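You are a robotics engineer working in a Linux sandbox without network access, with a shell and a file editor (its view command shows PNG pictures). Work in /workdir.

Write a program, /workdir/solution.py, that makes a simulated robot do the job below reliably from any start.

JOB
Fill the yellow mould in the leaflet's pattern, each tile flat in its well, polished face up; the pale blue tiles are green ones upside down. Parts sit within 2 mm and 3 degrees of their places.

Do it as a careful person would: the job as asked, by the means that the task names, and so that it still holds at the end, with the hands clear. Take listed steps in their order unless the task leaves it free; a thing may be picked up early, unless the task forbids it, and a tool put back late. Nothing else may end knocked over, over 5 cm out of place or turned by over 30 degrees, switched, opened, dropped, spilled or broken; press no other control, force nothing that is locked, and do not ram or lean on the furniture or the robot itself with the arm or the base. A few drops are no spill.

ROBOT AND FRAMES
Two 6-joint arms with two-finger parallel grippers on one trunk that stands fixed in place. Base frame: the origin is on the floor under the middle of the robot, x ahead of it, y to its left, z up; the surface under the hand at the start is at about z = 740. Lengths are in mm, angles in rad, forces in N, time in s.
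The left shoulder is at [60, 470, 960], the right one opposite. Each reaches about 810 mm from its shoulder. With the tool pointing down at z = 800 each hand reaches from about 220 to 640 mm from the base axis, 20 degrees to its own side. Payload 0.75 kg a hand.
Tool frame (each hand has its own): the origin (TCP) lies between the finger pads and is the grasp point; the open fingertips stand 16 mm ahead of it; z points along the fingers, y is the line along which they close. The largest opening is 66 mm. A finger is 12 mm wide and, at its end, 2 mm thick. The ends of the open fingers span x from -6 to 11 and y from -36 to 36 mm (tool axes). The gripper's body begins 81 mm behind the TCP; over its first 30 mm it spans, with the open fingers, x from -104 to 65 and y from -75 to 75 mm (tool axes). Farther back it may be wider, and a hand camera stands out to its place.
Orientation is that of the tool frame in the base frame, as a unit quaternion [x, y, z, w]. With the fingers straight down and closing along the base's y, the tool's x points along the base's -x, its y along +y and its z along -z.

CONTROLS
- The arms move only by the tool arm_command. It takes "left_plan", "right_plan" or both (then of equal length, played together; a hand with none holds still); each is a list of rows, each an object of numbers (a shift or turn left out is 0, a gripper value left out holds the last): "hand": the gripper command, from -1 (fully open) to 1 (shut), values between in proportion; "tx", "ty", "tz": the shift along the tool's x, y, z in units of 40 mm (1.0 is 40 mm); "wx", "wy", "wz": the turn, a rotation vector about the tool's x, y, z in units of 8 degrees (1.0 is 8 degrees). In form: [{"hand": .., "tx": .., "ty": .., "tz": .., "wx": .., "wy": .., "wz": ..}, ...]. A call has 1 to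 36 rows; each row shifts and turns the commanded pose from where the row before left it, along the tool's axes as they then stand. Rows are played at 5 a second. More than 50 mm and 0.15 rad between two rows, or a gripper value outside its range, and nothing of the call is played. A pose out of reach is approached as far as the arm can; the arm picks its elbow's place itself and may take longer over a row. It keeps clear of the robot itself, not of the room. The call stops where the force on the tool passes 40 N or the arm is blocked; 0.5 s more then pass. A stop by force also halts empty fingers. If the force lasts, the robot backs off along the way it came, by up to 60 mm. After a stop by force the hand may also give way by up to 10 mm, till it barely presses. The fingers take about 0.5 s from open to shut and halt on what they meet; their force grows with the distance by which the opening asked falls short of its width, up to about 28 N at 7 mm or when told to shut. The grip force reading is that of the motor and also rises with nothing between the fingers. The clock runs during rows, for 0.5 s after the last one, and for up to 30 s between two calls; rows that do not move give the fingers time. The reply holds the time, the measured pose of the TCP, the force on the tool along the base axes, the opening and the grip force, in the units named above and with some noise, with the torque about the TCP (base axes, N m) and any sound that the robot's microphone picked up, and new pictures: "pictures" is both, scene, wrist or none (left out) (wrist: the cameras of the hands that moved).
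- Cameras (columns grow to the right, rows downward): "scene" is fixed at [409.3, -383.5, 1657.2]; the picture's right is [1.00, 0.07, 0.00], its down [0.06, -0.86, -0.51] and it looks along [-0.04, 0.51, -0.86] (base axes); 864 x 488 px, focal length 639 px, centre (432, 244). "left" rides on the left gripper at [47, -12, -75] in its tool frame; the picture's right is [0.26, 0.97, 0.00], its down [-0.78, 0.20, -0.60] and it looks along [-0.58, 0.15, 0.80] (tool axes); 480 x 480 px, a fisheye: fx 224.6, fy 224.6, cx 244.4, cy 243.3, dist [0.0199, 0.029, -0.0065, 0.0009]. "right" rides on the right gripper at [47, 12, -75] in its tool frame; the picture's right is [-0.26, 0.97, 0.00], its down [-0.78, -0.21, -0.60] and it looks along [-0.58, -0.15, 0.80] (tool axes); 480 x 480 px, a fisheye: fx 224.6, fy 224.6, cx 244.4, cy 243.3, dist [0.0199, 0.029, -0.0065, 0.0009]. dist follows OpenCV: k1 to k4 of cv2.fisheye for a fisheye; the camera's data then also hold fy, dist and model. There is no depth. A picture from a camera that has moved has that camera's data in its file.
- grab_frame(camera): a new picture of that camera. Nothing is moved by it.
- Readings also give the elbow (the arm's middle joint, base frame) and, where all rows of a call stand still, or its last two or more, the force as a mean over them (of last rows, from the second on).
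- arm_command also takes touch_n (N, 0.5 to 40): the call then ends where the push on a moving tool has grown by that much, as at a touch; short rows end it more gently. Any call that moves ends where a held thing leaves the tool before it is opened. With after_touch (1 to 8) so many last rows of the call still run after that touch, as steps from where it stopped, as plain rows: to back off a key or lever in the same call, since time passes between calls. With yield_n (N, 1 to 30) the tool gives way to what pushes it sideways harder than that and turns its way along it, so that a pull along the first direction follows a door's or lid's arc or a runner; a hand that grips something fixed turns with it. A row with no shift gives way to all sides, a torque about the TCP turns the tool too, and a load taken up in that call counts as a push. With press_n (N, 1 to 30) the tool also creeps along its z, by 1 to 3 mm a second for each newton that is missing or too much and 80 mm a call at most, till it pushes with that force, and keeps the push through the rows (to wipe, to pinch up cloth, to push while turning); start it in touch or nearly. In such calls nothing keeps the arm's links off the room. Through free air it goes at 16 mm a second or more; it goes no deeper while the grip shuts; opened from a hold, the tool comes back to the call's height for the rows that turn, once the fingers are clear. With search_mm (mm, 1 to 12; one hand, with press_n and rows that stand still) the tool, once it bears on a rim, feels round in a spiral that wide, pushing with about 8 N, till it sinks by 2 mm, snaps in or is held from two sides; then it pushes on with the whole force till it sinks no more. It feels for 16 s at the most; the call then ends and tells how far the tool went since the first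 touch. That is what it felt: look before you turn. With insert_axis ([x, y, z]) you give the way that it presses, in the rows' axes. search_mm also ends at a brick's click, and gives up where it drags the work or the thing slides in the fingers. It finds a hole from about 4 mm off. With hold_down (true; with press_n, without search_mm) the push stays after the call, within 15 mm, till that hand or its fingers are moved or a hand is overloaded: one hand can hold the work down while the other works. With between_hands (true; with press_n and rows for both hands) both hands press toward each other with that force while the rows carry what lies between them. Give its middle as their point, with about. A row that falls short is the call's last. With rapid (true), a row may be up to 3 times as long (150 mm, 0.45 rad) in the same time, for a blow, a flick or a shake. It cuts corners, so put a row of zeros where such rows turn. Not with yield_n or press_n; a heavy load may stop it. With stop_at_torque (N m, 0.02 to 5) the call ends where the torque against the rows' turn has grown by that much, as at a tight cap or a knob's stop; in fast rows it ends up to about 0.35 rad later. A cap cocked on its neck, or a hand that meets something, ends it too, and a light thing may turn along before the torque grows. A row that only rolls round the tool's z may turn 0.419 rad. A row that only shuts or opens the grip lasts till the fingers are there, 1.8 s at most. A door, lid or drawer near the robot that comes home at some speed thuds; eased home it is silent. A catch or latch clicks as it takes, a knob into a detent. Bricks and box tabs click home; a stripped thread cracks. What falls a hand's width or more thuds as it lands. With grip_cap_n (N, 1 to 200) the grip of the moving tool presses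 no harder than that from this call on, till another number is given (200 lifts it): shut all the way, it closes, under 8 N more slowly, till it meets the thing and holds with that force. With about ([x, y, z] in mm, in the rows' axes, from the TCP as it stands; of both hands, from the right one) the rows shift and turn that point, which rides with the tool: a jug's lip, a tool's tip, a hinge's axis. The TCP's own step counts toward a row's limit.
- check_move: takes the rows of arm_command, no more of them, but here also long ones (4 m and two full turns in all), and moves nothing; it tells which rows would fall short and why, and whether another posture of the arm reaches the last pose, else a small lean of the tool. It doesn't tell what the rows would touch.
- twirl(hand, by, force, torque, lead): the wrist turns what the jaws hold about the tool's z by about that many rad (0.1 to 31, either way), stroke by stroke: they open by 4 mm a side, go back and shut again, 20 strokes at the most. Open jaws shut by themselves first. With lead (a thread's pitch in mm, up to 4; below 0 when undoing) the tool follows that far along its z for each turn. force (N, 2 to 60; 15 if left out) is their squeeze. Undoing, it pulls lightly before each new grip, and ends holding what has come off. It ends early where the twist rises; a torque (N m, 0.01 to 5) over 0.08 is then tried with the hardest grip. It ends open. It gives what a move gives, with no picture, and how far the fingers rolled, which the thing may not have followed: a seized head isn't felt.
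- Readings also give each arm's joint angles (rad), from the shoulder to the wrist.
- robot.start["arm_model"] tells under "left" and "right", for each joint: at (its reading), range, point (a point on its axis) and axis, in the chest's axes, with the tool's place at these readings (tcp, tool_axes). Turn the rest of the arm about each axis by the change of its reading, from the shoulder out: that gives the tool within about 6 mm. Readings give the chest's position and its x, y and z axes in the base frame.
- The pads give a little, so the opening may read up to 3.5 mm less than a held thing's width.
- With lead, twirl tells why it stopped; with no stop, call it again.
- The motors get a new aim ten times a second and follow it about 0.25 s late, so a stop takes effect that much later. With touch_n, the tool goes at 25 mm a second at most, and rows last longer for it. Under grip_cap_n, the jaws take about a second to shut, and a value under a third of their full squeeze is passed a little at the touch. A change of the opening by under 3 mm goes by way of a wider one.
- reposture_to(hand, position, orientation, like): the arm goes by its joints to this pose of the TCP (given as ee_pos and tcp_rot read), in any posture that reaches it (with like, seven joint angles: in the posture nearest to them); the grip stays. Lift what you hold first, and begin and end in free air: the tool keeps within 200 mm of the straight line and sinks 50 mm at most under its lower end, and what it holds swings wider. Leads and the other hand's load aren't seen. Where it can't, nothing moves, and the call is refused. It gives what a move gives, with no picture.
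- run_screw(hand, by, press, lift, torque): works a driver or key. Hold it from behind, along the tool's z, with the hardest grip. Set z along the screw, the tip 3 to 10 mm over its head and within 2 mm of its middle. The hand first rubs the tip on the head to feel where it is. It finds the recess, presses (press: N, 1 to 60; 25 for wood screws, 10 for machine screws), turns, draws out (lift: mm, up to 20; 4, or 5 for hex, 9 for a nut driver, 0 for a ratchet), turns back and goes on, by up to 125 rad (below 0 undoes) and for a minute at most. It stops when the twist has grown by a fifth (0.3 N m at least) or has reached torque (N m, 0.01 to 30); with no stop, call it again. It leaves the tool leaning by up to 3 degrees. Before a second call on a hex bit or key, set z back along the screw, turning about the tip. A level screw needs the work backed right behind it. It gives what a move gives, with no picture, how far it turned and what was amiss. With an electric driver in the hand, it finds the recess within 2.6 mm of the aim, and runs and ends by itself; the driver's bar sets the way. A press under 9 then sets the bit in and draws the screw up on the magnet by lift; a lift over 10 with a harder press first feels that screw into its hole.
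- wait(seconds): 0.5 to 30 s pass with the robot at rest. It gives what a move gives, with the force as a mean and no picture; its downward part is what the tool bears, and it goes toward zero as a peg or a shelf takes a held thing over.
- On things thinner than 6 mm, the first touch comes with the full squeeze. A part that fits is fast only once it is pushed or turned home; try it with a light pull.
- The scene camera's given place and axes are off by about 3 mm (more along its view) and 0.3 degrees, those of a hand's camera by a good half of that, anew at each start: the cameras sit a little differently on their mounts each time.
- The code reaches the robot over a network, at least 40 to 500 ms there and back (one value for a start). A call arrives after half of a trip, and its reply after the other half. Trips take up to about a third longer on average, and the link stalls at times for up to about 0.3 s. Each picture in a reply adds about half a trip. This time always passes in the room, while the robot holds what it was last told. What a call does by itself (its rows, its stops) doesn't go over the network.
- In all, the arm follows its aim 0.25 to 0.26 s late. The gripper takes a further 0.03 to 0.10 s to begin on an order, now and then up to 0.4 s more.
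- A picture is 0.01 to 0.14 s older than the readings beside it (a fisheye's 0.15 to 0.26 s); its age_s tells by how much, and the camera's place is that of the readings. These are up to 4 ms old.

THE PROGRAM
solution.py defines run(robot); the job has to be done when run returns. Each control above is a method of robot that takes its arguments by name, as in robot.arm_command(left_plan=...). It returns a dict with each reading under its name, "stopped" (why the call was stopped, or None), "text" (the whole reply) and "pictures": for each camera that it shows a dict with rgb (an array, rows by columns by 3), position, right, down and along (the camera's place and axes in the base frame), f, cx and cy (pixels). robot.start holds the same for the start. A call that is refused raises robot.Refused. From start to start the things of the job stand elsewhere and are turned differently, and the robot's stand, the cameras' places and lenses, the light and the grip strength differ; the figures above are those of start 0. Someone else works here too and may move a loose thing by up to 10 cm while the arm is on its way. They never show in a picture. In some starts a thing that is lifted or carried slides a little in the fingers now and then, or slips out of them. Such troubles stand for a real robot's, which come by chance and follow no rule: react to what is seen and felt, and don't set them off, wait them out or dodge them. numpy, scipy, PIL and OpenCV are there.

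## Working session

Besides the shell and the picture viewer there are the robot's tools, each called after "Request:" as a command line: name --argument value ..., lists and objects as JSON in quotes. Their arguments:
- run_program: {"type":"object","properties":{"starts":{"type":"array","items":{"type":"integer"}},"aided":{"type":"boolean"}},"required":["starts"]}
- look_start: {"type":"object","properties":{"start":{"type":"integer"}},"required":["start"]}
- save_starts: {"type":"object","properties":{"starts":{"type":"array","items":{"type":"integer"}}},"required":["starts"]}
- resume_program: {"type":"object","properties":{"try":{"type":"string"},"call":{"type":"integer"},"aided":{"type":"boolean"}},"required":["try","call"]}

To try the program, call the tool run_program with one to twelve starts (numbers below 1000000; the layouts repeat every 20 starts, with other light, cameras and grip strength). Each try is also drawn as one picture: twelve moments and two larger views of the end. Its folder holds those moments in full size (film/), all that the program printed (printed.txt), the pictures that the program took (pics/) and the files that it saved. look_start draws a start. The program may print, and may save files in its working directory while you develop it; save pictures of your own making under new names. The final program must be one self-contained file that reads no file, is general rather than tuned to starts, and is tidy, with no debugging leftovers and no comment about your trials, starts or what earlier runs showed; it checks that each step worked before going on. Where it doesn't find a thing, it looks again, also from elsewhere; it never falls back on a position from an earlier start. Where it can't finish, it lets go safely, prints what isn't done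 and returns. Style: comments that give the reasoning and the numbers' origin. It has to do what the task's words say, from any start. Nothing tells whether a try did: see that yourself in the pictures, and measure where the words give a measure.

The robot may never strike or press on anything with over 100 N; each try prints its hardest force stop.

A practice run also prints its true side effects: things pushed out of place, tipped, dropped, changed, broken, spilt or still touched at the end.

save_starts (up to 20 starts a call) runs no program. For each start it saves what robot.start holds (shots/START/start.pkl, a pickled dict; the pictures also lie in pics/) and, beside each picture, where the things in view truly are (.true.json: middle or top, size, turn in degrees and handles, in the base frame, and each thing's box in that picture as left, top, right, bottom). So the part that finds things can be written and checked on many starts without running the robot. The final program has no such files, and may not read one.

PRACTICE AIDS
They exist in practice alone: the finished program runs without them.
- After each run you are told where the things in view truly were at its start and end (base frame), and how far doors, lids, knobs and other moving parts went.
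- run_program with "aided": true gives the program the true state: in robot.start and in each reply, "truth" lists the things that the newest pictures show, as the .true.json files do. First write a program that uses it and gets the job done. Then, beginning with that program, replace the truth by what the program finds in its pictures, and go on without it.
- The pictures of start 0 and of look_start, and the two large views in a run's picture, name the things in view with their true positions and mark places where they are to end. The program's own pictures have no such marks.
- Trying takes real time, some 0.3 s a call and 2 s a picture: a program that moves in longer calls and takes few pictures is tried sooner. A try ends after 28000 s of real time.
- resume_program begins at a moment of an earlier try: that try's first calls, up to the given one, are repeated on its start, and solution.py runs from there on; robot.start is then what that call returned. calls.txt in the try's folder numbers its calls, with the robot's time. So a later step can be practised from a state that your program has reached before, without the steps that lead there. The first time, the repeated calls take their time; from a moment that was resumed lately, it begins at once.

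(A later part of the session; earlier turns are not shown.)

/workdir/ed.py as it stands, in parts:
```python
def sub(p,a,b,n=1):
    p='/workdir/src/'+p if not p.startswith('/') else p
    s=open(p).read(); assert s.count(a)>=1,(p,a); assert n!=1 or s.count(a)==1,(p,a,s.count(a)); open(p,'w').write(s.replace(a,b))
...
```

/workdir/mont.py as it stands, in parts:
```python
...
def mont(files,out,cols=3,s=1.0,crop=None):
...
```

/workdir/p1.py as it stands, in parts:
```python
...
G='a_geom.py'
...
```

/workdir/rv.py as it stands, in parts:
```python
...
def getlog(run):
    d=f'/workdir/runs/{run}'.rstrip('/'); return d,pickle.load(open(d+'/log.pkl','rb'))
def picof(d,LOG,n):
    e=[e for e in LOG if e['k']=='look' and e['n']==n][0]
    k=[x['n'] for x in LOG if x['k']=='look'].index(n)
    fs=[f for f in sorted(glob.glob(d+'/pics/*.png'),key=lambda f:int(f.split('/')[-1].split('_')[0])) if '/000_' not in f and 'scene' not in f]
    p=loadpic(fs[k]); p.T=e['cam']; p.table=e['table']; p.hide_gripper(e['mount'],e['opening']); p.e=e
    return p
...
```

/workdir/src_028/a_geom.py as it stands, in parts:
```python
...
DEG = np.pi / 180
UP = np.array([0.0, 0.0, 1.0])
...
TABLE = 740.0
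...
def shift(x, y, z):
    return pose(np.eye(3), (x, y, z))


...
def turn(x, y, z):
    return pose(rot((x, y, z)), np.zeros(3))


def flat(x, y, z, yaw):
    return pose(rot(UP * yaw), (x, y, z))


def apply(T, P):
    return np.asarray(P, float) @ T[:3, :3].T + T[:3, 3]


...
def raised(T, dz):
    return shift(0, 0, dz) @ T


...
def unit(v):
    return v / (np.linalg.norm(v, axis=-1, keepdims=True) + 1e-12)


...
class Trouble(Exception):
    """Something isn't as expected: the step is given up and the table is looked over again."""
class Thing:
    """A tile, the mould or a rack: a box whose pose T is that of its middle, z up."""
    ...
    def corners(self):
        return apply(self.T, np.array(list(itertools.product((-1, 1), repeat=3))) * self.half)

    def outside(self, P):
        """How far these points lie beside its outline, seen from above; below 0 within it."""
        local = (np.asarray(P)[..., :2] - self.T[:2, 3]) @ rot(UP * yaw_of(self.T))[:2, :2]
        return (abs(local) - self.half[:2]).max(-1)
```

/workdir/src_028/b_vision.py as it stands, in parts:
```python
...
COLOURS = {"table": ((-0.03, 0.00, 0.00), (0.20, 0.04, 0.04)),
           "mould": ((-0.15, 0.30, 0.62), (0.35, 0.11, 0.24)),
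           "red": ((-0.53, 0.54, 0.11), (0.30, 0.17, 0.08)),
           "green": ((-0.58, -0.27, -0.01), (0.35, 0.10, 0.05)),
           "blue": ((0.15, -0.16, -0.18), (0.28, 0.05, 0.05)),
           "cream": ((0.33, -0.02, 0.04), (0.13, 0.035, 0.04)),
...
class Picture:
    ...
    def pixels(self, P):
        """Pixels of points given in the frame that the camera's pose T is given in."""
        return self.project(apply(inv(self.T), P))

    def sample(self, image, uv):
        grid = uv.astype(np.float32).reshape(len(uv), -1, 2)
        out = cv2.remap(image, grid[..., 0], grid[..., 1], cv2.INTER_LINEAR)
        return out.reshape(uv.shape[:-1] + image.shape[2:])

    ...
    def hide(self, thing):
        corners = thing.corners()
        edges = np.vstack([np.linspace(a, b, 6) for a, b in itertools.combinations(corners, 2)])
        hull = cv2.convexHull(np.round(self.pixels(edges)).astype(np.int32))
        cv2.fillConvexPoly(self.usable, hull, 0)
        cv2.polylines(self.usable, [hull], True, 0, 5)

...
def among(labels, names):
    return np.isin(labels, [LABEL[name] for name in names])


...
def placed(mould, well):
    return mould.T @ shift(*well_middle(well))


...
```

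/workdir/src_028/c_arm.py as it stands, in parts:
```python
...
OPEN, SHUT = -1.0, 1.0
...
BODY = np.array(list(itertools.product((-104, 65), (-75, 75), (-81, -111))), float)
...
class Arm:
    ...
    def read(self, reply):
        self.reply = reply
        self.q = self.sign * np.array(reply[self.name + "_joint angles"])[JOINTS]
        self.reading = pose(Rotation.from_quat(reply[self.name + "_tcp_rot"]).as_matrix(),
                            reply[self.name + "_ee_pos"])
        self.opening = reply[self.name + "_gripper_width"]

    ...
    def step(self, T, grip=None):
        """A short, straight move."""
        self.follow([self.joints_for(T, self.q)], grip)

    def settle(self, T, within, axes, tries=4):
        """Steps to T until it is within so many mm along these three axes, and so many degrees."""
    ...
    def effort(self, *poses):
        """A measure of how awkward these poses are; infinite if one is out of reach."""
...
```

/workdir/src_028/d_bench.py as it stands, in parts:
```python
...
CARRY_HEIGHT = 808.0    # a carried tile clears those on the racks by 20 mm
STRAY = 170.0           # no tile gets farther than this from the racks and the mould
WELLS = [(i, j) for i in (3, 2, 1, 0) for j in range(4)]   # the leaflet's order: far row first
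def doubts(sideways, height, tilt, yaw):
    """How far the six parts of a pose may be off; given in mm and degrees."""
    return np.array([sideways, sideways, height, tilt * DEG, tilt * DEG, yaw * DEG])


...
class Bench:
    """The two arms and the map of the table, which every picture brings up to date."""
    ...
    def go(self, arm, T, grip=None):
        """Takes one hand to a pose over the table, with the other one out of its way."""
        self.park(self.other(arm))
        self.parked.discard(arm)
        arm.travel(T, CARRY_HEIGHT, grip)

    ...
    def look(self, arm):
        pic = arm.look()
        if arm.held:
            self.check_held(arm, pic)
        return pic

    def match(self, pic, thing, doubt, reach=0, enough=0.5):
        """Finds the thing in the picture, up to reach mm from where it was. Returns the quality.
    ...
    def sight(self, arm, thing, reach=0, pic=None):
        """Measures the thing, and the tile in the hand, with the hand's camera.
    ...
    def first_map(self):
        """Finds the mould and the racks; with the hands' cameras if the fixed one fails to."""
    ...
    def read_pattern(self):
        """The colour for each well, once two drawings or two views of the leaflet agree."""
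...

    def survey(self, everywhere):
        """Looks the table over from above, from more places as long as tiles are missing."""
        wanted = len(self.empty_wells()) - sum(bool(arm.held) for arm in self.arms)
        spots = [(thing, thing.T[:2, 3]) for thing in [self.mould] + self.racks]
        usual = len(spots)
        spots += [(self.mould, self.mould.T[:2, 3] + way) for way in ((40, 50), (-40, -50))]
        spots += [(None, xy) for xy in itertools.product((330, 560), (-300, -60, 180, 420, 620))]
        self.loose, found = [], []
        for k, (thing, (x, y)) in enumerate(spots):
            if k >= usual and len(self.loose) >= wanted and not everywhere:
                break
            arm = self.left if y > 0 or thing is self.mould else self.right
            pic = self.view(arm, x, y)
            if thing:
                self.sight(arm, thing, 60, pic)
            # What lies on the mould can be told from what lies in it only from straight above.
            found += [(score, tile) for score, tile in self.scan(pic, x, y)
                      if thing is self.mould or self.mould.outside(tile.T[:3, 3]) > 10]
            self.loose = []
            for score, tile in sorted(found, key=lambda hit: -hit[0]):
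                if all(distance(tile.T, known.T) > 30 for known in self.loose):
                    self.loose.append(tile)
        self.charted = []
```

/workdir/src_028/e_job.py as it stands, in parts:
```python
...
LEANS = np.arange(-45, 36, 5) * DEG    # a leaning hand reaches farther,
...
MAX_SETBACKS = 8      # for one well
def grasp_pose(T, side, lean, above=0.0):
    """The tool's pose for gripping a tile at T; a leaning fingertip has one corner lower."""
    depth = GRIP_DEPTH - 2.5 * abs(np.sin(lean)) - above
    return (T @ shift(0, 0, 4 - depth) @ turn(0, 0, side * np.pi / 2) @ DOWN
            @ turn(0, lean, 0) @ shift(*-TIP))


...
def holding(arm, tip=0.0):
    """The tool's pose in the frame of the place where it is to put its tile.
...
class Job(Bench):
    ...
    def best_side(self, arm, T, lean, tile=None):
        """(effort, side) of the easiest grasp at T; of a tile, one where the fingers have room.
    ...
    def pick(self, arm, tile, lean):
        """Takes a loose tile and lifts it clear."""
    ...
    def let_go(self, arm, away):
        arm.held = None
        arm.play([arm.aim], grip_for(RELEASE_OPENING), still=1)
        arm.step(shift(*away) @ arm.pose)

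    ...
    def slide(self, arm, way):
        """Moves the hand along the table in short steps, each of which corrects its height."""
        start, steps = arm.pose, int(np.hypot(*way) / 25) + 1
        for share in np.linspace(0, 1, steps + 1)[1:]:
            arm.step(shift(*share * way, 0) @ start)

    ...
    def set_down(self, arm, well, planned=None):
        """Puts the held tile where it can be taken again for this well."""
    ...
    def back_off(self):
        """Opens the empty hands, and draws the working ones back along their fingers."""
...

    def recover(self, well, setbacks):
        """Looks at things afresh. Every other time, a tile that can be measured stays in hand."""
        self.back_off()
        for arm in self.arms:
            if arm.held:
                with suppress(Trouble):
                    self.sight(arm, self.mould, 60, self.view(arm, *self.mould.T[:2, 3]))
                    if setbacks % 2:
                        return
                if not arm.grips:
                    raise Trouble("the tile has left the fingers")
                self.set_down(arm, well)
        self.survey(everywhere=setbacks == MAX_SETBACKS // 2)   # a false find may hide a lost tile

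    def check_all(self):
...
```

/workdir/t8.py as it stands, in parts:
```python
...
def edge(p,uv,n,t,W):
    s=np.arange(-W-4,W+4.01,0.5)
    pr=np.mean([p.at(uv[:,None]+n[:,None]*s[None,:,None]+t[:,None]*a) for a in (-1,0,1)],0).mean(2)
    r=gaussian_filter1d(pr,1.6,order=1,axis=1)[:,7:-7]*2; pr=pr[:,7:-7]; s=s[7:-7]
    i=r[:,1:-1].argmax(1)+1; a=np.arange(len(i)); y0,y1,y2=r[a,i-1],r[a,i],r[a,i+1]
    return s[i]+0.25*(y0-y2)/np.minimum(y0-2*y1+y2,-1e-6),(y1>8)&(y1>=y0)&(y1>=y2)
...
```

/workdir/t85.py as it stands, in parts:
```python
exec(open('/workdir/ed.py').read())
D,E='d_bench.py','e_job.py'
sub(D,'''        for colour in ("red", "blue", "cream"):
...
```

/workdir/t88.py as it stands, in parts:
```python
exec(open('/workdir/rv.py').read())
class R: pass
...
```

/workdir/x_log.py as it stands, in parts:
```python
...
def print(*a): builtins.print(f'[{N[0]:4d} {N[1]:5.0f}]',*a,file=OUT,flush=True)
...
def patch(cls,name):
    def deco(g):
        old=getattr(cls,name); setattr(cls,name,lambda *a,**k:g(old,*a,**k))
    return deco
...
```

View /workdir/v/a.png

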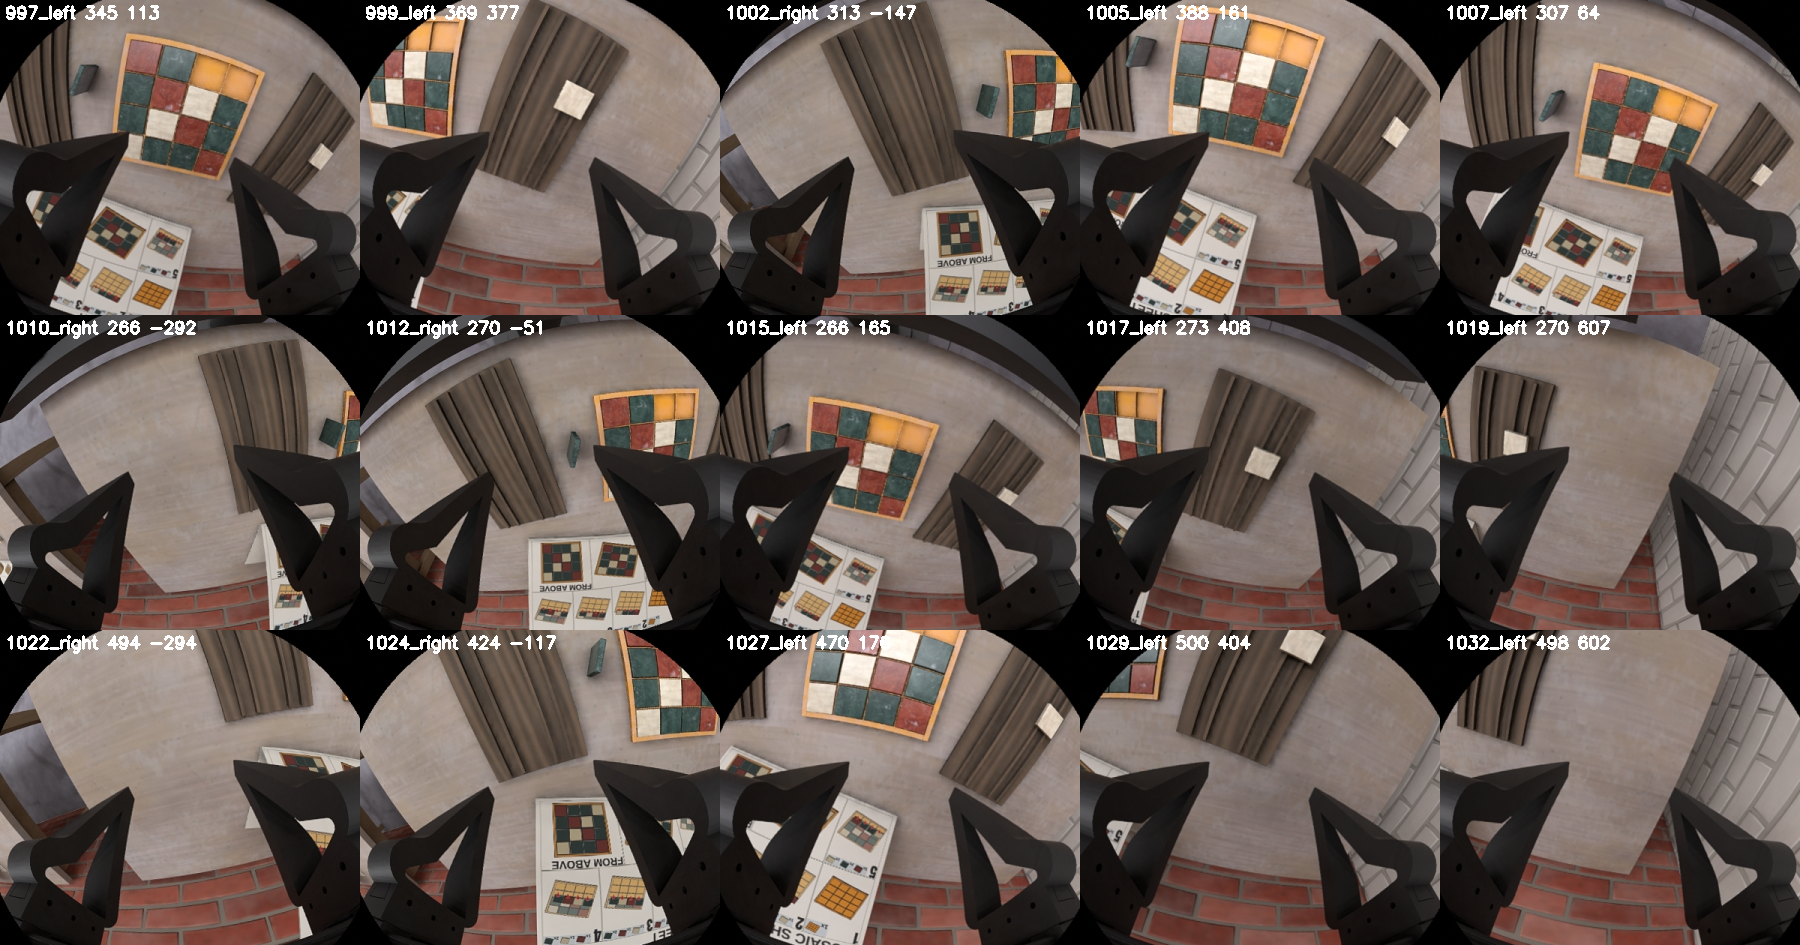

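```bash
cd /workdir && python3 - <<'E'
exec(open('/workdir/ed.py').read())
sub('d_bench.py','''    def survey(self, everywhere):
        """Looks the table over from above, from more places as long as tiles are missing."""
''','''    def scan_upright(self, pic, x, y):
        """The same for tiles that have landed on an edge.

        Their faces are too dim for their colour to be sure. So each patch that the map doesn't
        explain is tried as an upright tile, in every turn that shows the camera a face.
        """
        for T in [placed(self.mould, well) for well in self.mould.filled]:
            pic.hide(Thing("green", T))
        for tile in self.loose:
            pic.hide(tile)
        grid, found = np.arange(-230, 231, 2), []
        labels = pic.labels(np.stack(np.broadcast_arrays(x + grid, y + grid[:, None], UPRIGHT), -1))
        odd = among(labels, set(COLOURS) - {"table", "rack", "mould"}).astype(np.uint8)
        odd = cv2.morphologyEx(odd, cv2.MORPH_OPEN, np.ones((5, 5)))
        _, _, stats, middles = cv2.connectedComponentsWithStats(odd)
        for area, middle in zip(4 * stats[:, cv2.CC_STAT_AREA], (x, y) + grid[0] + 2 * middles):
            near = min(thing.outside(middle) for thing in self.racks + [self.mould])
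            if 500 < area < 3500 and near < STRAY:      # a face has 2300 mm2
                toward = np.arctan2(*(pic.T[:2, 3] - middle)[::-1])
                for yaw in toward + np.arange(-70, 71, 20) * DEG:
                    tile = Thing("green", flat(*middle, UPRIGHT, yaw) @ turn(0, np.pi / 2, 0))
                    found.append((self.match(pic, tile, doubts(4, 4, 4, 10)), tile))
        return found

    def survey(self, everywhere):
        """Looks the table over from above, from more places as long as tiles are missing.

        Returns a missing tile that was seen standing on an edge, or None.
        """
''')
sub('d_bench.py','''        self.loose, found = [], []
''','''        self.loose, found, views = [], [], []
''')
sub('d_bench.py','''                self.sight(arm, thing, 60, pic)
            # What lies''','''                self.sight(arm, thing, 60, pic)
            views.append((pic, x, y))
            # What lies''')
sub('d_bench.py','''                    self.loose.append(tile)
        self.charted = []
''','''                    self.loose.append(tile)
        self.charted = []
        if len(self.loose) >= wanted:
            return None
        found = [hit for view in views for hit in self.scan_upright(*view) if hit[0] > 0.75]
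        return max(found, key=lambda hit: hit[0])[1] if found else None
''')
sub('d_bench.py','''STRAY = 170.0 ''','''UPRIGHT = TABLE + 24    # the middle of a tile that stands on an edge
STRAY = 170.0 ''')
sub('e_job.py','''        self.survey(everywhere=setbacks == MAX_SETBACKS // 2)   # a false find may hide a lost tile
''','''        # A false find may hide a lost tile, so at some point the whole table is searched anyway.
        if upright := self.survey(everywhere=setbacks == MAX_SETBACKS // 2):
            self.topple(upright)
            self.survey(everywhere=False)
''')
sub('e_job.py','''    def recover(self, well, setbacks):
''','''    def topple(self, tile):
        """Tips over a tile that stands on an edge, toward the side where it has more room.

        The shut fingertips pass through it 10 mm under its top, well above all that lies flat.
        """
        middle, normal = tile.T[:3, 3], unit(tile.T[:3, 2] * (1, 1, 0))

        def stroke(way, side, lean):
            return [grasp_pose(shift(*middle + along * way + 14 * UP), side, lean)
                    for along in (-30, 20)]

        def cost(arm, way, side, lean):
            room = min(thing.outside(middle + 55 * way)
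                       for thing in self.racks + [self.mould] + self.loose)
            return arm.effort(*stroke(way, side, lean)) + 8 * abs(lean) - min(room, 20) / 4

        options = itertools.product(self.arms, (normal, -normal), range(4), LEANS)
        arm, *how = min(options, key=lambda option: cost(*option))
        start, end = stroke(*how)
        self.go(arm, raised(start, 40), SHUT)
        arm.settle(start, (4, 4, 3, 5), np.eye(3))
        self.slide(arm, (end - start)[:2, 3])
        arm.step(raised(end, 40))

    def recover(self, well, setbacks):
''')
E
awk 'length>100' src/*.py
cat > e10.py <<'E'


# ---- practice harness: stands tiles on edge, then lets recover() deal with them
_su=Bench.scan_upright
def _su2(self,pic,x,y):
    self.quiet=1; r=_su(self,pic,x,y); self.quiet=0
    print('  upright',pic.n,[(round(float(s),2),int(t.T[0,3]),int(t.T[1,3]),int(t.T[2,3]),int(np.arctan2(t.T[1,2],t.T[0,2])/DEG)) for s,t in r if s>0.5], len(r)); return r
Bench.scan_upright=_su2
@patch(Job,'topple')
def _(old,self,tile):
    print('  topple',tile.T[:3,3],tile.T[:3,2]); old(self,tile)
def stand(self,colour,rng):
    global BODY
    tiles=[t for t in self.loose if t.colour==colour and t.level]
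    opts=[(self.best_side(a,t.T,-45*DEG,t)[0],i,j) for i,a in enumerate(self.arms) for j,t in enumerate(tiles)]
    e,i,j=min(opts); arm,tile=self.arms[i],tiles[j]
    if e==np.inf: print('cannot stand',colour); return
    self.pick(arm,tile,-45*DEG); self.look(arm)
    keep=BODY; BODY=BODY*(0.7,1,1)
    try:
        for _ in range(3000):
            x,y,yaw=rng.uniform(self.x_range[0]+40,520),rng.uniform(-250,350),rng.uniform(-np.pi,np.pi)
            room=min(t.outside((x,y)) for t in self.racks+[self.mould]+self.loose+self.stood)
            inm=self.mould.outside((x,y))<-30 and rng.random()<0.15 and all(t.outside((x,y))>60 for t in self.stood)
            if not (30<room<110 or inm): continue
            spot=flat(x,y,TABLE+0.2+7.4*inm,yaw); G=spot@holding(arm,np.pi/2)
            if G[2,2]>0: print('wrong way'); 
            low=apply(G,keep); lim=[max([TABLE]+[t.corners()[:,2].max()+10*(t.kind=='rack') for t in self.racks+[self.mould]+self.loose+self.stood if t.outside(p)<40]) for p in low]
            if arm.effort(G,raised(G,70))<6 and np.all(low[:,2]>np.array(lim)+6): break
        else: raise Trouble('no place to stand')
        print('STAND',colour,round(x),round(y),inm,'normal',(G@arm.grasp)[:3,2])
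        self.go(arm,raised(G,70)); self.look(arm); G=spot@holding(arm,np.pi/2)
        arm.step(raised(G,15))
        with suppress(Trouble): arm.settle(raised(G,-0.8),(3,3,0.7,1.0),np.eye(3),6)
        self.let_go(arm,-70*G[:3,2]); arm.step(raised(arm.pose,60))
        self.stood.append(Thing('green',flat(x,y,TABLE+50,0)))
    finally: BODY=keep
def work(self):
    self.first_map()
    xs = np.concatenate([thing.corners()[:, 0] for thing in self.racks + [self.mould]])
    self.x_range = xs.min(), xs.max()
    self.pattern = self.read_pattern()
    self.recover(WELLS[0],0); rng=np.random.default_rng(int(self.robot.start['left_ee_pos'][0]*10))
    for colours in (('green','blue','red'),('blue','green','cream')):
        self.stood=[]
        for c in colours:
            try: stand(self,c,rng)
            except Trouble as t:
                print('harness trouble',t); self.back_off()
                for a in self.arms:
                    if a.held: self.set_down(a,None)
        for k in range(4):
            try: self.recover(WELLS[0],0)
            except Trouble as t: print('Setback',t)
            if len(self.loose)>=16: break
        print('ROUND DONE',len(self.loose))
Job.work=work
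E
python3 build.py x_log.py e10.py; rm -f log.txt
```

```text
(no output)
```

Request:
run_program --starts '[204,207]'

```text
start 204: the program ran to its end; ended at 1111 s after 472 calls; force stops 0; side effects: none; picture: runs/030_start204/film.png
truly, at the start (base frame, mm): sample mould middle [428.0, 104.0, 744.0], turned 86.0 degrees; red mosaic tile middle [540.0, 331.0, 760.0], turned -99.0 degrees; green mosaic tile middle [303.0, 369.0, 760.0], turned -98.0 degrees; green mosaic tile middle [412.0, -112.0, 760.0], turned -87.0 degrees; cream mosaic tile middle [476.0, 430.0, 760.0], turned -102.0 degrees; green mosaic tile middle [318.0, 456.0, 760.0], turned -104.0 degrees; red mosaic tile middle [492.0, -109.0, 760.0], turned -82.0 degrees; cream mosaic tile middle [397.0, 442.0, 760.0], turned -98.0 degrees; green mosaic tile middle [461.0, 343.0, 760.0], turned -98.0 degrees; green mosaic tile middle [258.0, -212.0, 760.0], turned -85.0 degrees; cream mosaic tile middle [332.0, -117.0, 760.0], turned -84.0 degrees; red mosaic tile middle [382.0, 356.0, 760.0], turned -96.0 degrees; green mosaic tile middle [338.0, -205.0, 760.0], turned -88.0 degrees; cream mosaic tile middle [555.0, 417.0, 760.0], turned -100.0 degrees; green mosaic tile middle [252.0, -125.0, 760.0], turned -84.0 degrees; green mosaic tile middle [418.0, -200.0, 760.0], turned -85.0 degrees
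truly, at the end (base frame, mm): sample mould middle [428.0, 104.0, 744.0], turned 86.0 degrees; red mosaic tile middle [540.0, 331.0, 760.0], turned -99.0 degrees; green mosaic tile middle [303.0, 369.0, 760.0], turned -98.0 degrees; green mosaic tile middle [412.0, -112.0, 760.0], turned -87.0 degrees; cream mosaic tile middle [476.0, 430.0, 760.0], turned -102.0 degrees; green mosaic tile middle [318.0, 456.0, 760.0], turned -104.0 degrees; red mosaic tile middle [464.0, 58.0, 752.0], turned -112.0 degrees; cream mosaic tile middle [397.0, 442.0, 760.0], turned -98.0 degrees; green mosaic tile middle [461.0, 343.0, 760.0], turned -98.0 degrees; green mosaic tile middle [258.0, -212.0, 760.0], turned -85.0 degrees; cream mosaic tile middle [332.0, -117.0, 760.0], turned -84.0 degrees; red mosaic tile middle [382.0, 356.0, 760.0], turned -96.0 degrees; green mosaic tile middle [368.0, 169.0, 770.0], turned -21.0 degrees; cream mosaic tile middle [283.0, 276.0, 744.0], turned 85.0 degrees; green mosaic tile middle [272.0, 194.0, 744.0], turned 0.0 degrees; green mosaic tile middle [286.0, 79.0, 744.0], turned 103.0 degrees

start 207: the program ran to its end; ended at 1012 s after 453 calls; force stops 0; side effects: none; picture: runs/030_start207/film.png
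truly, at the start (base frame, mm): sample mould middle [418.0, 126.0, 744.0], turned 178.0 degrees; red mosaic tile middle [616.0, 327.0, 760.0], turned -87.0 degrees; green mosaic tile middle [376.0, 314.0, 760.0], turned -85.0 degrees; green mosaic tile middle [507.0, -128.0, 760.0], turned -102.0 degrees; cream mosaic tile middle [532.0, 410.0, 760.0], turned -90.0 degrees; green mosaic tile middle [372.0, 403.0, 760.0], turned -92.0 degrees; red mosaic tile middle [585.0, -145.0, 760.0], turned -97.0 degrees; cream mosaic tile middle [452.0, 405.0, 760.0], turned -86.0 degrees; green mosaic tile middle [536.0, 322.0, 760.0], turned -86.0 degrees; green mosaic tile middle [333.0, -185.0, 760.0], turned -100.0 degrees; cream mosaic tile middle [429.0, -113.0, 760.0], turned -99.0 degrees; red mosaic tile middle [456.0, 319.0, 760.0], turned -84.0 degrees; green mosaic tile middle [412.0, -199.0, 760.0], turned -103.0 degrees; cream mosaic tile middle [612.0, 414.0, 760.0], turned -88.0 degrees; green mosaic tile middle [350.0, -99.0, 760.0], turned -99.0 degrees; green mosaic tile middle [491.0, -214.0, 760.0], turned -100.0 degrees
truly, at the end (base frame, mm): sample mould middle [418.0, 126.0, 744.0], turned 178.0 degrees; red mosaic tile middle [616.0, 327.0, 760.0], turned -87.0 degrees; green mosaic tile middle [499.0, 80.0, 752.0], turned -14.0 degrees; green mosaic tile middle [356.0, -23.0, 744.0], turned 100.0 degrees; cream mosaic tile middle [532.0, 410.0, 760.0], turned -90.0 degrees; green mosaic tile middle [372.0, 403.0, 760.0], turned -92.0 degrees; red mosaic tile middle [414.0, -199.0, 760.0], turned 170.0 degrees; cream mosaic tile middle [452.0, 405.0, 760.0], turned -86.0 degrees; green mosaic tile middle [536.0, 322.0, 760.0], turned -86.0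 degrees; green mosaic tile middle [333.0, -185.0, 760.0], turned -100.0 degrees; cream mosaic tile middle [429.0, -113.0, 760.0], turned -99.0 degrees; red mosaic tile middle [456.0, 319.0, 760.0], turned -84.0 degrees; green mosaic tile middle [342.0, 131.0, 752.0], turned -49.0 degrees; cream mosaic tile middle [495.0, 182.0, 771.0], turned -92.0 degrees; green mosaic tile middle [447.0, -28.0, 744.0], turned 171.0 degrees; green mosaic tile middle [491.0, -214.0, 760.0], turned -100.0 degrees
```

```bash
cd /workdir; for s in 204 207; do echo == $s; grep -E "STAND|upright|topple|ROUND|Setback|harness|loose|Traceback|Error|cannot|wrong|STOPPED" runs/030_start$s/log.txt | grep -v "\[\] " | cut -c1-230 | sed -E 's/(loose [0-9]+).*/\1/'; done
```

```text
== 204
[  19    44]   loose 16
[  27    57] STAND green 280 111 False normal [ 0.2 -1.0  0.0]
[  49    93] STAND blue 263 169 False normal [ 0.1 -1.0  0.0]
[  69   137] STAND red 470 94 True normal [-0.3 -1.0  0.0]
[ 117   247]   upright 91 [(0.71, 471, 83, 764, 73), (0.52, 473, 82, 764, 73), (0.58, 472, 82, 763, 140)] 8
[ 117   247]   upright 110 [(1.0, 465, 93, 765, -105), (1.0, 465, 93, 765, -105), (1.0, 465, 93, 765, -105), (1.0, 465, 93, 765, -105)] 16
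[ 117   247]   upright 113 [(0.85, 470, 81, 767, 73), (0.85, 470, 81, 767, 73)] 8
[ 117   247]   loose 15
[ 117   247]   topple [465.4  93.4 765.9] [-0.3 -1.0 -0.0]
[ 158   352]   upright 124 [(0.91, 270, 163, 760, -89), (0.91, 270, 163, 760, -89)] 16
[ 158   352]   upright 134 [(0.82, 270, 165, 760, -90), (0.83, 270, 165, 760, -90), (0.83, 270, 165, 760, -89), (0.56, 270, 167, 763, -74)] 8
[ 158   352]   upright 139 [(0.97, 265, 164, 768, -89), (0.97, 265, 164, 768, -89), (0.97, 265, 164, 768, -88), (0.97, 265, 164, 768, -88)] 16
[ 158   352]   upright 142 [(0.91, 274, 165, 763, 91)] 16
[ 158   352]   loose 15
[ 178   407]   loose 16
[ 178   407] ROUND DONE 16
[ 184   420] harness trouble the tile isn't seen
[ 200   448] STAND green 362 179 True normal [-0.3 -1.0  0.0]
[ 221   491] STAND cream 289 248 False normal [-0.1 -1.0  0.0]
[ 269   595]   upright 235 [(0.83, 268, 165, 760, -90), (0.83, 268, 165, 760, -90), (0.83, 268, 165, 760, -89), (0.97, 276, 249, 760, -94), (1.0, 276, 249, 760, -94), (1.0, 276, 249, 759, -94)] 24
[ 269   595]   upright 245 [(0.82, 269, 165, 760, -90), (0.88, 269, 165, 760, -90), (0.88, 269, 165, 759, -89), (0.57, 267, 170, 757, -75), (0.94, 276, 253, 755, -95)] 16
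[ 269   595]   upright 250 [(0.97, 264, 164, 768, -89), (0.97, 264, 164, 768, -88), (0.97, 264, 164, 768, -88), (0.97, 264, 164, 768, -88)] 8
[ 269   595]   upright 253 [(1.0, 281, 247, 760, -95), (1.0, 281, 247, 760, -95), (1.0, 281, 247, 760, -95)] 16
[ 269   595]   loose 13
[ 269   595]   topple [276.7 249.5 760.0] [-0.1 -1.0 -0.0]
[ 310   698]   upright 276 [(0.91, 268, 165, 760, -90), (0.91, 268, 165, 759, -90)] 16
[ 310   698]   upright 286 [(0.79, 270, 165, 760, -90), (0.79, 270, 165, 760, -90), (0.91, 273, 162, 767, -88), (0.51, 271, 168, 762, -74)] 8
[ 310   698]   upright 291 [(0.5, 264, 160, 767, -109), (0.88, 264, 164, 768, -89), (0.88, 264, 164, 768, -89), (0.88, 264, 164, 768, -88), (0.88, 264, 164, 768, -88)] 8
[ 310   698]   loose 14
[ 349   795]   upright 315 [(0.86, 268, 165, 760, -90), (0.89, 268, 165, 760, -90)] 16
[ 349   795]   upright 320 [(0.68, 606, -113, 770, 173)] 8
[ 349   795]   upright 325 [(0.82, 269, 165, 760, -90), (0.82, 269, 165, 760, -90), (0.82, 269, 165, 760, -89), (0.56, 270, 168, 761, -71)] 8
[ 349   795]   upright 330 [(0.55, 263, 161, 768, -109), (0.92, 264, 164, 768, -89), (0.92, 264, 164, 768, -89), (0.92, 264, 164, 768, -88), (0.86, 264, 164, 768, -88)] 16
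[ 349   795]   loose 14
[ 349   795]   topple [264.3 164.5 768.6] [ 0.0 -1.0 -0.0]
[ 390   898]   loose 15
[ 429   996]   upright 410 [(0.51, 180, 23, 762, -6)] 8
[ 429   996]   loose 15
[ 468  1093]   upright 461 [(0.79, 662, -84, 763, -94)] 40
[ 468  1093]   loose 15
[ 468  1093]   topple [662.9 -84.6 763.1] [-0.1 -1.0 -0.1]
[ 468  1093] Setback out of reach
[ 468  1093] ROUND DONE 15
== 207
[  12    24]   loose 16
[  24    42] STAND green 364 151 True normal [-0.7 -0.7  0.0]
[  49    86] STAND blue 417 -25 False normal [-1.0  0.2  0.0]
[  75   126] harness trouble no place to stand
[ 125   236]   upright 91 [(0.51, 424, -33, 762, 161), (0.88, 420, -32, 760, 172), (0.88, 420, -31, 760, 172)] 8
[ 125   236]   upright 99 [(0.56, 424, -32, 763, 162), (0.84, 420, -31, 761, 172)] 32
[ 125   236]   upright 101 [(0.85, 420, -30, 760, 172), (0.85, 420, -30, 760, 172), (0.8, 420, -30, 761, 172)] 8
[ 125   236]   upright 106 [(0.82, 419, -28, 766, 172), (0.82, 419, -28, 766, 172), (0.8, 419, -28, 766, 172)] 8
[ 125   236]   upright 118 [(0.52, 424, -26, 763, -176), (0.93, 420, -24, 763, -9), (1.0, 744, -41, 762, -85)] 16
[ 125   236]   upright 123 [(0.53, 757, 341, 763, 170), (0.53, 757, 341, 763, 171), (0.53, 757, 341, 763, 173)] 8
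[ 125   236]   loose 15
[ 125   236]   topple [744.2 -41.8 762.5] [ 0.1 -1.0 -0.1]
[ 125   236] Setback out of reach
[ 164   330]   upright 130 [(0.54, 424, -32, 762, 161), (0.8, 420, -31, 760, 172), (0.8, 420, -31, 761, 172)] 16
[ 164   330]   upright 135 [(0.85, 418, -36, 764, 172)] 8
[ 164   330]   upright 138 [(0.55, 418, -38, 767, 4), (0.97, 420, -31, 761, 170), (0.81, 420, -32, 761, 172)] 8
[ 164   330]   upright 140 [(0.9, 419, -29, 760, 171), (0.9, 419, -29, 760, 172)] 16
[ 164   330]   upright 145 [(0.86, 419, -28, 766, 171), (0.89, 419, -28, 766, 172), (0.83, 419, -28, 766, 172)] 8
[ 164   330]   upright 157 [(0.9, 420, -25, 763, -9), (0.93, 420, -25, 763, -9), (1.0, 743, -41, 762, -84)] 16
[ 164   330]   loose 15
[ 164   330]   topple [743.1 -41.9 762.6] [ 0.1 -1.0 -0.1]
[ 164   330] Setback out of reach
[ 203   426]   upright 169 [(0.54, 424, -33, 762, 161), (0.86, 420, -31, 760, 171), (0.88, 420, -31, 760, 172)] 16
[ 203   426]   upright 177 [(0.94, 420, -31, 761, 170), (0.81, 420, -31, 761, 172)] 8
[ 203   426]   upright 179 [(0.86, 420, -29, 760, 171), (0.86, 419, -29, 761, 171), (0.84, 419, -29, 761, 171)] 8
[ 203   426]   upright 184 [(0.86, 419, -28, 766, 172), (0.83, 419, -28, 766, 172), (0.83, 419, -28, 766, 172)] 8
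[ 203   426]   upright 196 [(0.52, 418, -34, 762, 172), (0.91, 420, -29, 763, -8), (1.0, 744, -41, 762, -84)] 16
[ 203   426]   upright 201 [(0.52, 756, 342, 764, 171), (0.51, 756, 342, 764, 172)] 8
[ 203   426]   loose 15
[ 203   426]   topple [744.9 -41.9 762.4] [ 0.1 -1.0 -0.1]
[ 203   426] Setback out of reach
[ 242   530]   upright 208 [(0.55, 424, -32, 762, 161), (0.69, 420, -31, 761, 172), (0.69, 420, -31, 761, 172)] 24
[ 242   530]   upright 216 [(0.97, 420, -32, 761, 170), (0.78, 419, -32, 761, 172)] 32
[ 242   530]   upright 218 [(0.72, 420, -30, 760, 171), (0.83, 420, -30, 760, 171), (0.89, 419, -30, 760, 172)] 8
[ 242   530]   upright 223 [(0.83, 419, -27, 766, 172), (0.83, 419, -27, 766, 172), (0.83, 419, -27, 766, 172), (0.83, 419, -27, 765, 172)] 8
[ 242   530]   upright 235 [(0.9, 420, -24, 762, -9)] 8
[ 242   530]   loose 15
[ 242   530]   topple [420.4 -32.2 761.8] [-1.0  0.2  0.0]
[ 256   573]   loose 16
[ 256   573] ROUND DONE 16
[ 263   583] STAND blue 387 -24 False normal [-1.0 -0.2  0.0]
[ 278   615] STAND green 469 85 True normal [-1.0  0.3  0.0]
[ 299   651] STAND cream 492 177 True normal [-1.0 -0.2  0.0]
[ 349   756]   upright 315 [(0.71, 388, -35, 764, 11), (0.81, 388, -36, 765, -170)] 24
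[ 349   756]   upright 323 [(0.78, 385, -31, 759, 10), (0.59, 380, -40, 766, 19)] 8
[ 349   756]   upright 325 [(0.94, 385, -25, 760, -168)] 8
[ 349   756]   upright 330 [(0.94, 386, -22, 763, -169), (0.94, 386, -22, 763, -169), (0.89, 386, -22, 763, -169), (0.89, 386, -22, 763, -169)] 8
[ 349   756]   upright 333 [(0.6, 383, -14, 765, -177), (0.77, 383, -20, 768, -168)] 8
[ 349   756]   upright 342 [(1.0, 745, -41, 762, -84)] 8
[ 349   756]   upright 347 [(0.54, 756, 342, 764, 171), (0.54, 756, 342, 764, 172), (0.54, 756, 342, 764, 173)] 8
[ 349   756]   loose 15
[ 349   756]   topple [745.2 -41.9 762.5] [ 0.1 -1.0 -0.1]
[ 349   756] Setback out of reach
[ 388   852]   upright 354 [(0.67, 388, -35, 763, 11), (0.81, 387, -36, 763, -169)] 16
[ 388   852]   upright 362 [(0.82, 385, -31, 758, 10)] 8
[ 388   852]   upright 364 [(0.97, 385, -25, 760, -169), (0.97, 385, -25, 760, -169)] 16
[ 388   852]   upright 369 [(0.97, 387, -22, 762, -169), (0.96, 386, -22, 762, -168), (1.0, 387, -22, 761, -168), (1.0, 387, -22, 761, -168)] 8
[ 388   852]   upright 372 [(0.56, 383, -14, 765, -177), (0.71, 383, -14, 765, -176)] 8
[ 388   852]   upright 381 [(1.0, 745, -41, 762, -83)] 8
[ 388   852]   upright 384 [(0.93, 783, 159, 766, -107)] 24
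[ 388   852]   upright 386 [(0.53, 757, 342, 762, 170)] 8
[ 388   852]   loose 15
[ 388   852]   topple [387.3 -22.7 761.5] [-1.0 -0.2 -0.0]
[ 434   962]   upright 400 [(1.0, 500, 177, 763, -167), (1.0, 500, 177, 762, -167), (1.0, 500, 177, 762, -166), (1.0, 500, 177, 762, -166)] 16
[ 434   962]   upright 408 [(1.0, 497, 175, 766, -167), (1.0, 497, 175, 766, -167), (1.0, 497, 175, 766, -167)] 8
[ 434   962]   upright 410 [(0.67, 503, 179, 759, -166), (0.6, 504, 180, 758, -164)] 8
[ 434   962]   upright 418 [(1.0, 503, 175, 763, -168), (0.97, 503, 174, 762, -167), (0.89, 504, 174, 762, -166), (0.72, 505, 174, 760, -165)] 8
[ 434   962]   upright 427 [(0.73, 753, -38, 763, -86)] 8
[ 434   962]   upright 430 [(1.0, 497, 175, 766, -167)] 32
[ 434   962]   loose 15
[ 449  1003]   loose 16
[ 449  1003] ROUND DONE 16
```

```bash
cd /workdir && export OMP_NUM_THREADS=1; grep -E "scan \[" runs/030_start204/log.txt | awk -F'[][]' '{split($2,a," "); if (a[1]>=158 && a[1]<=178 || a[1]>=390 && a[1]<=429) print}' | sed -E "s/\('[a-z]', [0-9.]+, [0-9]+, (-[0-9]{2,3}|3[0-9][0-9]|4[0-9][0-9])\),? ?//g" | cut -c1-220; cat > t89.py <<'E'
exec(open('/workdir/rv.py').read())
ims=[]
for a in sys.argv[1:]:
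    r,n=a.split(':'); d,L=getlog(r.replace('/','_start')); p=picof(d,L,int(n))
    im=cv2.resize(p.rgb[:420,:,::-1].astype(np.uint8),None,fx=1,fy=1); cv2.putText(im,a,(5,20),0,0.6,(255,255,255),2); ims.append(im)
mont(ims,'v/a.png',3,1)
E
grep -E "scan \[" runs/030_start207/log.txt | tail -8 | cut -c1-200; python3 t89.py 030/207:118 030/204:461 030/204:395 030/204:403 030/204:405 030/207:439
```

```text
[ 158   352]   scan []
[ 163   371]   scan [('r', 1.92, 464, 56), ('b', 1.98, 284, 77), ]
[ 165   375]   scan []
[ 168   383]   scan []
[ 171   390]   scan [('r', 1.81, 463, 56), ]
[ 173   394]   scan [('r', 1.98, 466, 57), ]
[ 176   403]   scan []
[ 178   407]   scan [('b', 1.39, 263, 183), ]
[ 390   898]   scan []
[ 395   918]   scan [('r', 1.83, 463, 56), ('b', 1.99, 269, 191), ('b', 1.95, 283, 78), ('c', 1.95, 280, 273), ('c', 1.91, 280, 273)]
[ 397   923]   scan []
[ 400   930]   scan []
[ 403   938]   scan [('r', 1.75, 462, 56), ]
[ 405   942]   scan [('r', 1.96, 465, 57), ]
[ 408   949]   scan []
[ 410   953]   scan []
[ 413   960]   scan []
[ 415   964]   scan []
[ 417   969]   scan []
[ 420   976]   scan []
[ 422   979]   scan [('r', 1.68, 457, 62), ]
[ 425   988]   scan [('r', 1.61, 461, 54), ]
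[ 427   992]   scan []
[ 429   996]   scan []
[ 430   954]   scan [('r', 0.98, 458, 312), ('b', 0.98, 537, 316), ('g', 1.86, 500, 75), ('b', 0.94, 375, 394), ('c', 1.0, 531, 402), ('c', 0.98, 452, 396), ('c', 1.0, 531, 402), ('c', 1.0, 452, 396)]
[ 432   958]   scan [('r', 0.95, 458, 315), ('b', 1.0, 537, 317), ('c', 1.0, 454, 400), ('c', 1.0, 533, 406), ('c', 1.0, 454, 400), ('c', 1.0, 533, 404)]
[ 434   962]   scan [('c', 1.0, 533, 406), ('c', 1.0, 533, 406)]
[ 439   978]   scan [('r', 1.44, 456, 312), ('b', 1.93, 358, -29), ('b', 1.96, 342, 124), ('b', 1.86, 448, -34), ('g', 1.91, 499, 74), ('c', 1.64, 431, -119)]
[ 441   983]   scan [('r', 1.0, 457, 313), ('r', 1.85, 621, 322), ('g', 2.0, 374, 397), ('g', 1.84, 538, 317), ('c', 2.0, 454, 400), ('c', 2.0, 534, 405), ('c', 2.0, 534, 405), ('c', 2.0, 454, 400)]
[ 444   990]   scan [('r', 1.99, 416, -206), ('r', 1.88, 575, -236), ('g', 1.98, 492, -221), ('b', 1.97, 335, -192), ('g', 1.61, 495, 68), ('c', 0.99, 430, -118), ('c', 1.0, 430, -118)]
[ 447   998]   scan [('r', 0.96, 457, 308), ('b', 0.98, 372, 391), ('b', 1.87, 342, 123), ('c', 1.0, 451, 395), ('c', 0.95, 451, 393)]
[ 449  1003]   scan [('b', 1.97, 343, 125), ('g', 1.84, 498, 74), ('c', 1.52, 509, 184)]
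```

View /workdir/v/a.png

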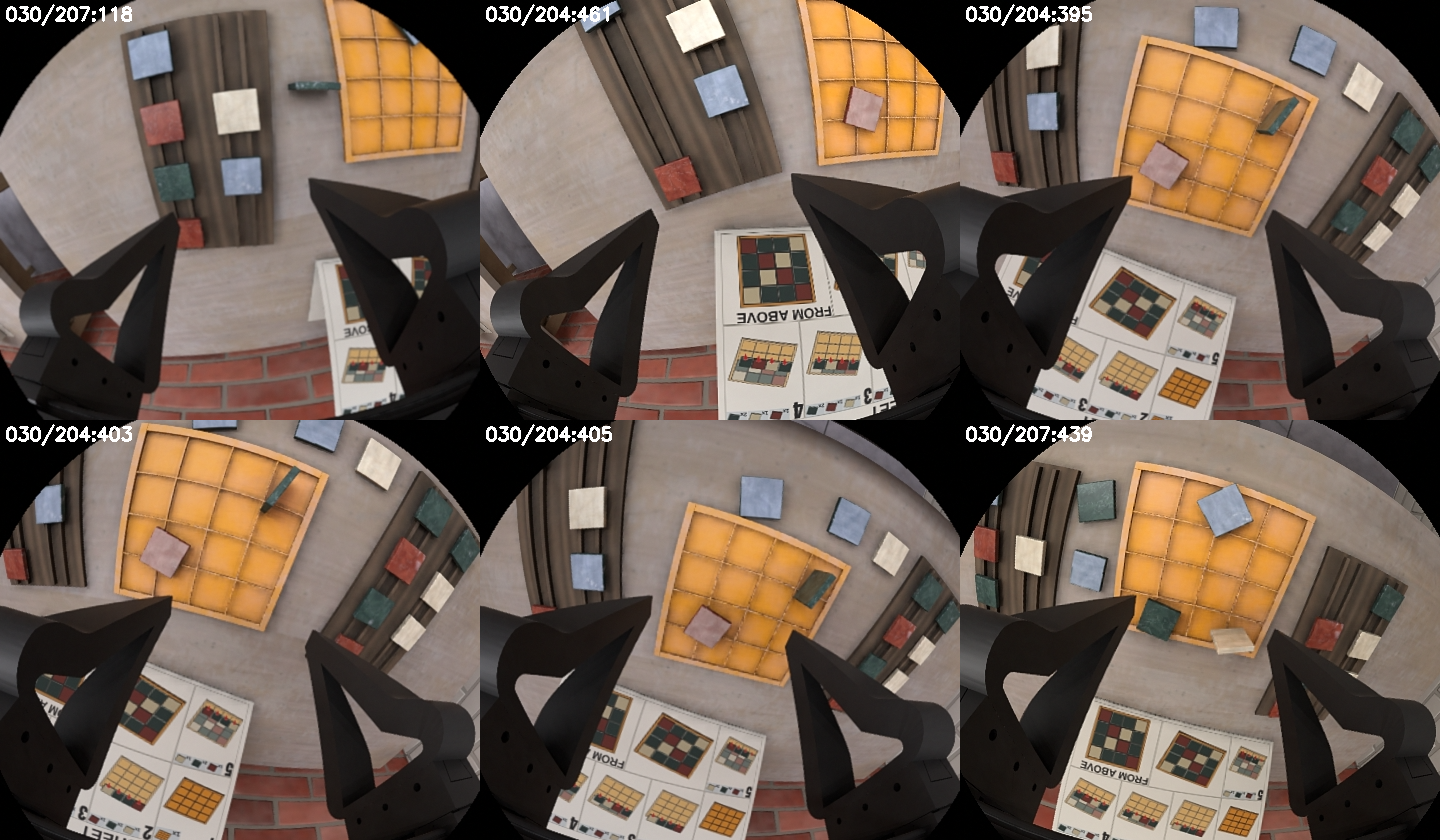

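```bash
cd /workdir && python3 - <<'E'
import glob,re
from collections import Counter
tot=Counter()
for d in sorted(glob.glob('runs/01[7-9]_start*')+glob.glob('runs/02[1-8]_start*')):
    try: L=open(d+'/log.txt').read().splitlines()
    except Exception: continue
    col=None; phase=None; drops=[]; hand=0
    for l in L:
        m=re.search(r'\(\d, \d\) (\w+) (\w+) (True|False)',l)
        if m: col=m.group(2); phase='flat'
        if l.endswith('hand_over'): phase='handover'
        if l.endswith('let_go') and phase=='handover': hand+=1; phase='after'; col='green'
        if ('left the tool' in l or 'left the fingers' in l) and ('Setback' in l or 'trouble' in l): drops.append((col,phase)); tot[col,phase]+=1
    tot['runs']+=1
    if hand!=3: print(d,hand,drops)
print(tot)
E
```

```text
runs/018_start29 2 [('green', 'after'), ('green', 'flat'), ('blue', 'handover'), ('cream', 'flat')]
runs/019_start46 4 [('cream', 'flat'), ('blue', 'handover')]
runs/021_start66 2 [('green', 'flat'), ('green', 'after'), ('red', 'flat'), ('red', 'flat'), ('green', 'flat')]
runs/022_start60 1 []
runs/024_start101 0 []
runs/024_start121 0 []
runs/027_start108 4 [('green', 'flat'), ('blue', 'handover'), ('cream', 'flat')]
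Counter({'runs': 113, ('green', 'flat'): 33, ('cream', 'flat'): 25, ('red', 'flat'): 15, ('blue', 'handover'): 10, ('blue', 'flat'): 8, ('green', 'after'): 6})
```

```bash
cd /workdir && export OMP_NUM_THREADS=1; cat > t90.py <<'E'
exec(open('/workdir/rv.py').read())
cols=np.array([(128,128,128),(0,200,255),(0,0,255),(0,160,0),(255,150,50),(220,255,255),(30,60,100),(30,30,30),(180,150,255),(150,220,150),(60,90,0),(0,0,0)],np.uint8)
ims=[]
for a in sys.argv[1:]:
    r,n,x,y=a.split(':'); d,L=getlog(r.replace('/','_start')); p=picof(d,L,int(n))
    g=np.arange(-80,81,1.0); P=np.stack(np.broadcast_arrays(float(x)+g,float(y)+g[:,None],764),-1)
    im=np.hstack([p.sample(p.rgb,p.pixels(P))[...,::-1].astype(np.uint8),cols[p.labels(P)]]); im=cv2.resize(im,None,fx=1.4,fy=1.4,interpolation=cv2.INTER_NEAREST)
    cv2.putText(im,a,(5,15),0,0.45,(255,255,255),1); ims.append(im)
mont(ims,'v/a.png',3,1)
E
python3 t90.py 030/204:395:368:169 030/204:405:368:169 030/204:413:368:169 030/204:410:368:169 030/204:425:368:169 030/204:415:368:169 030/207:439:495:182 030/207:447:495:182 030/207:449:495:182 030/204:163:266:165 030/204:171:266:165 030/204:178:266:165
```

```text
(no output)
```

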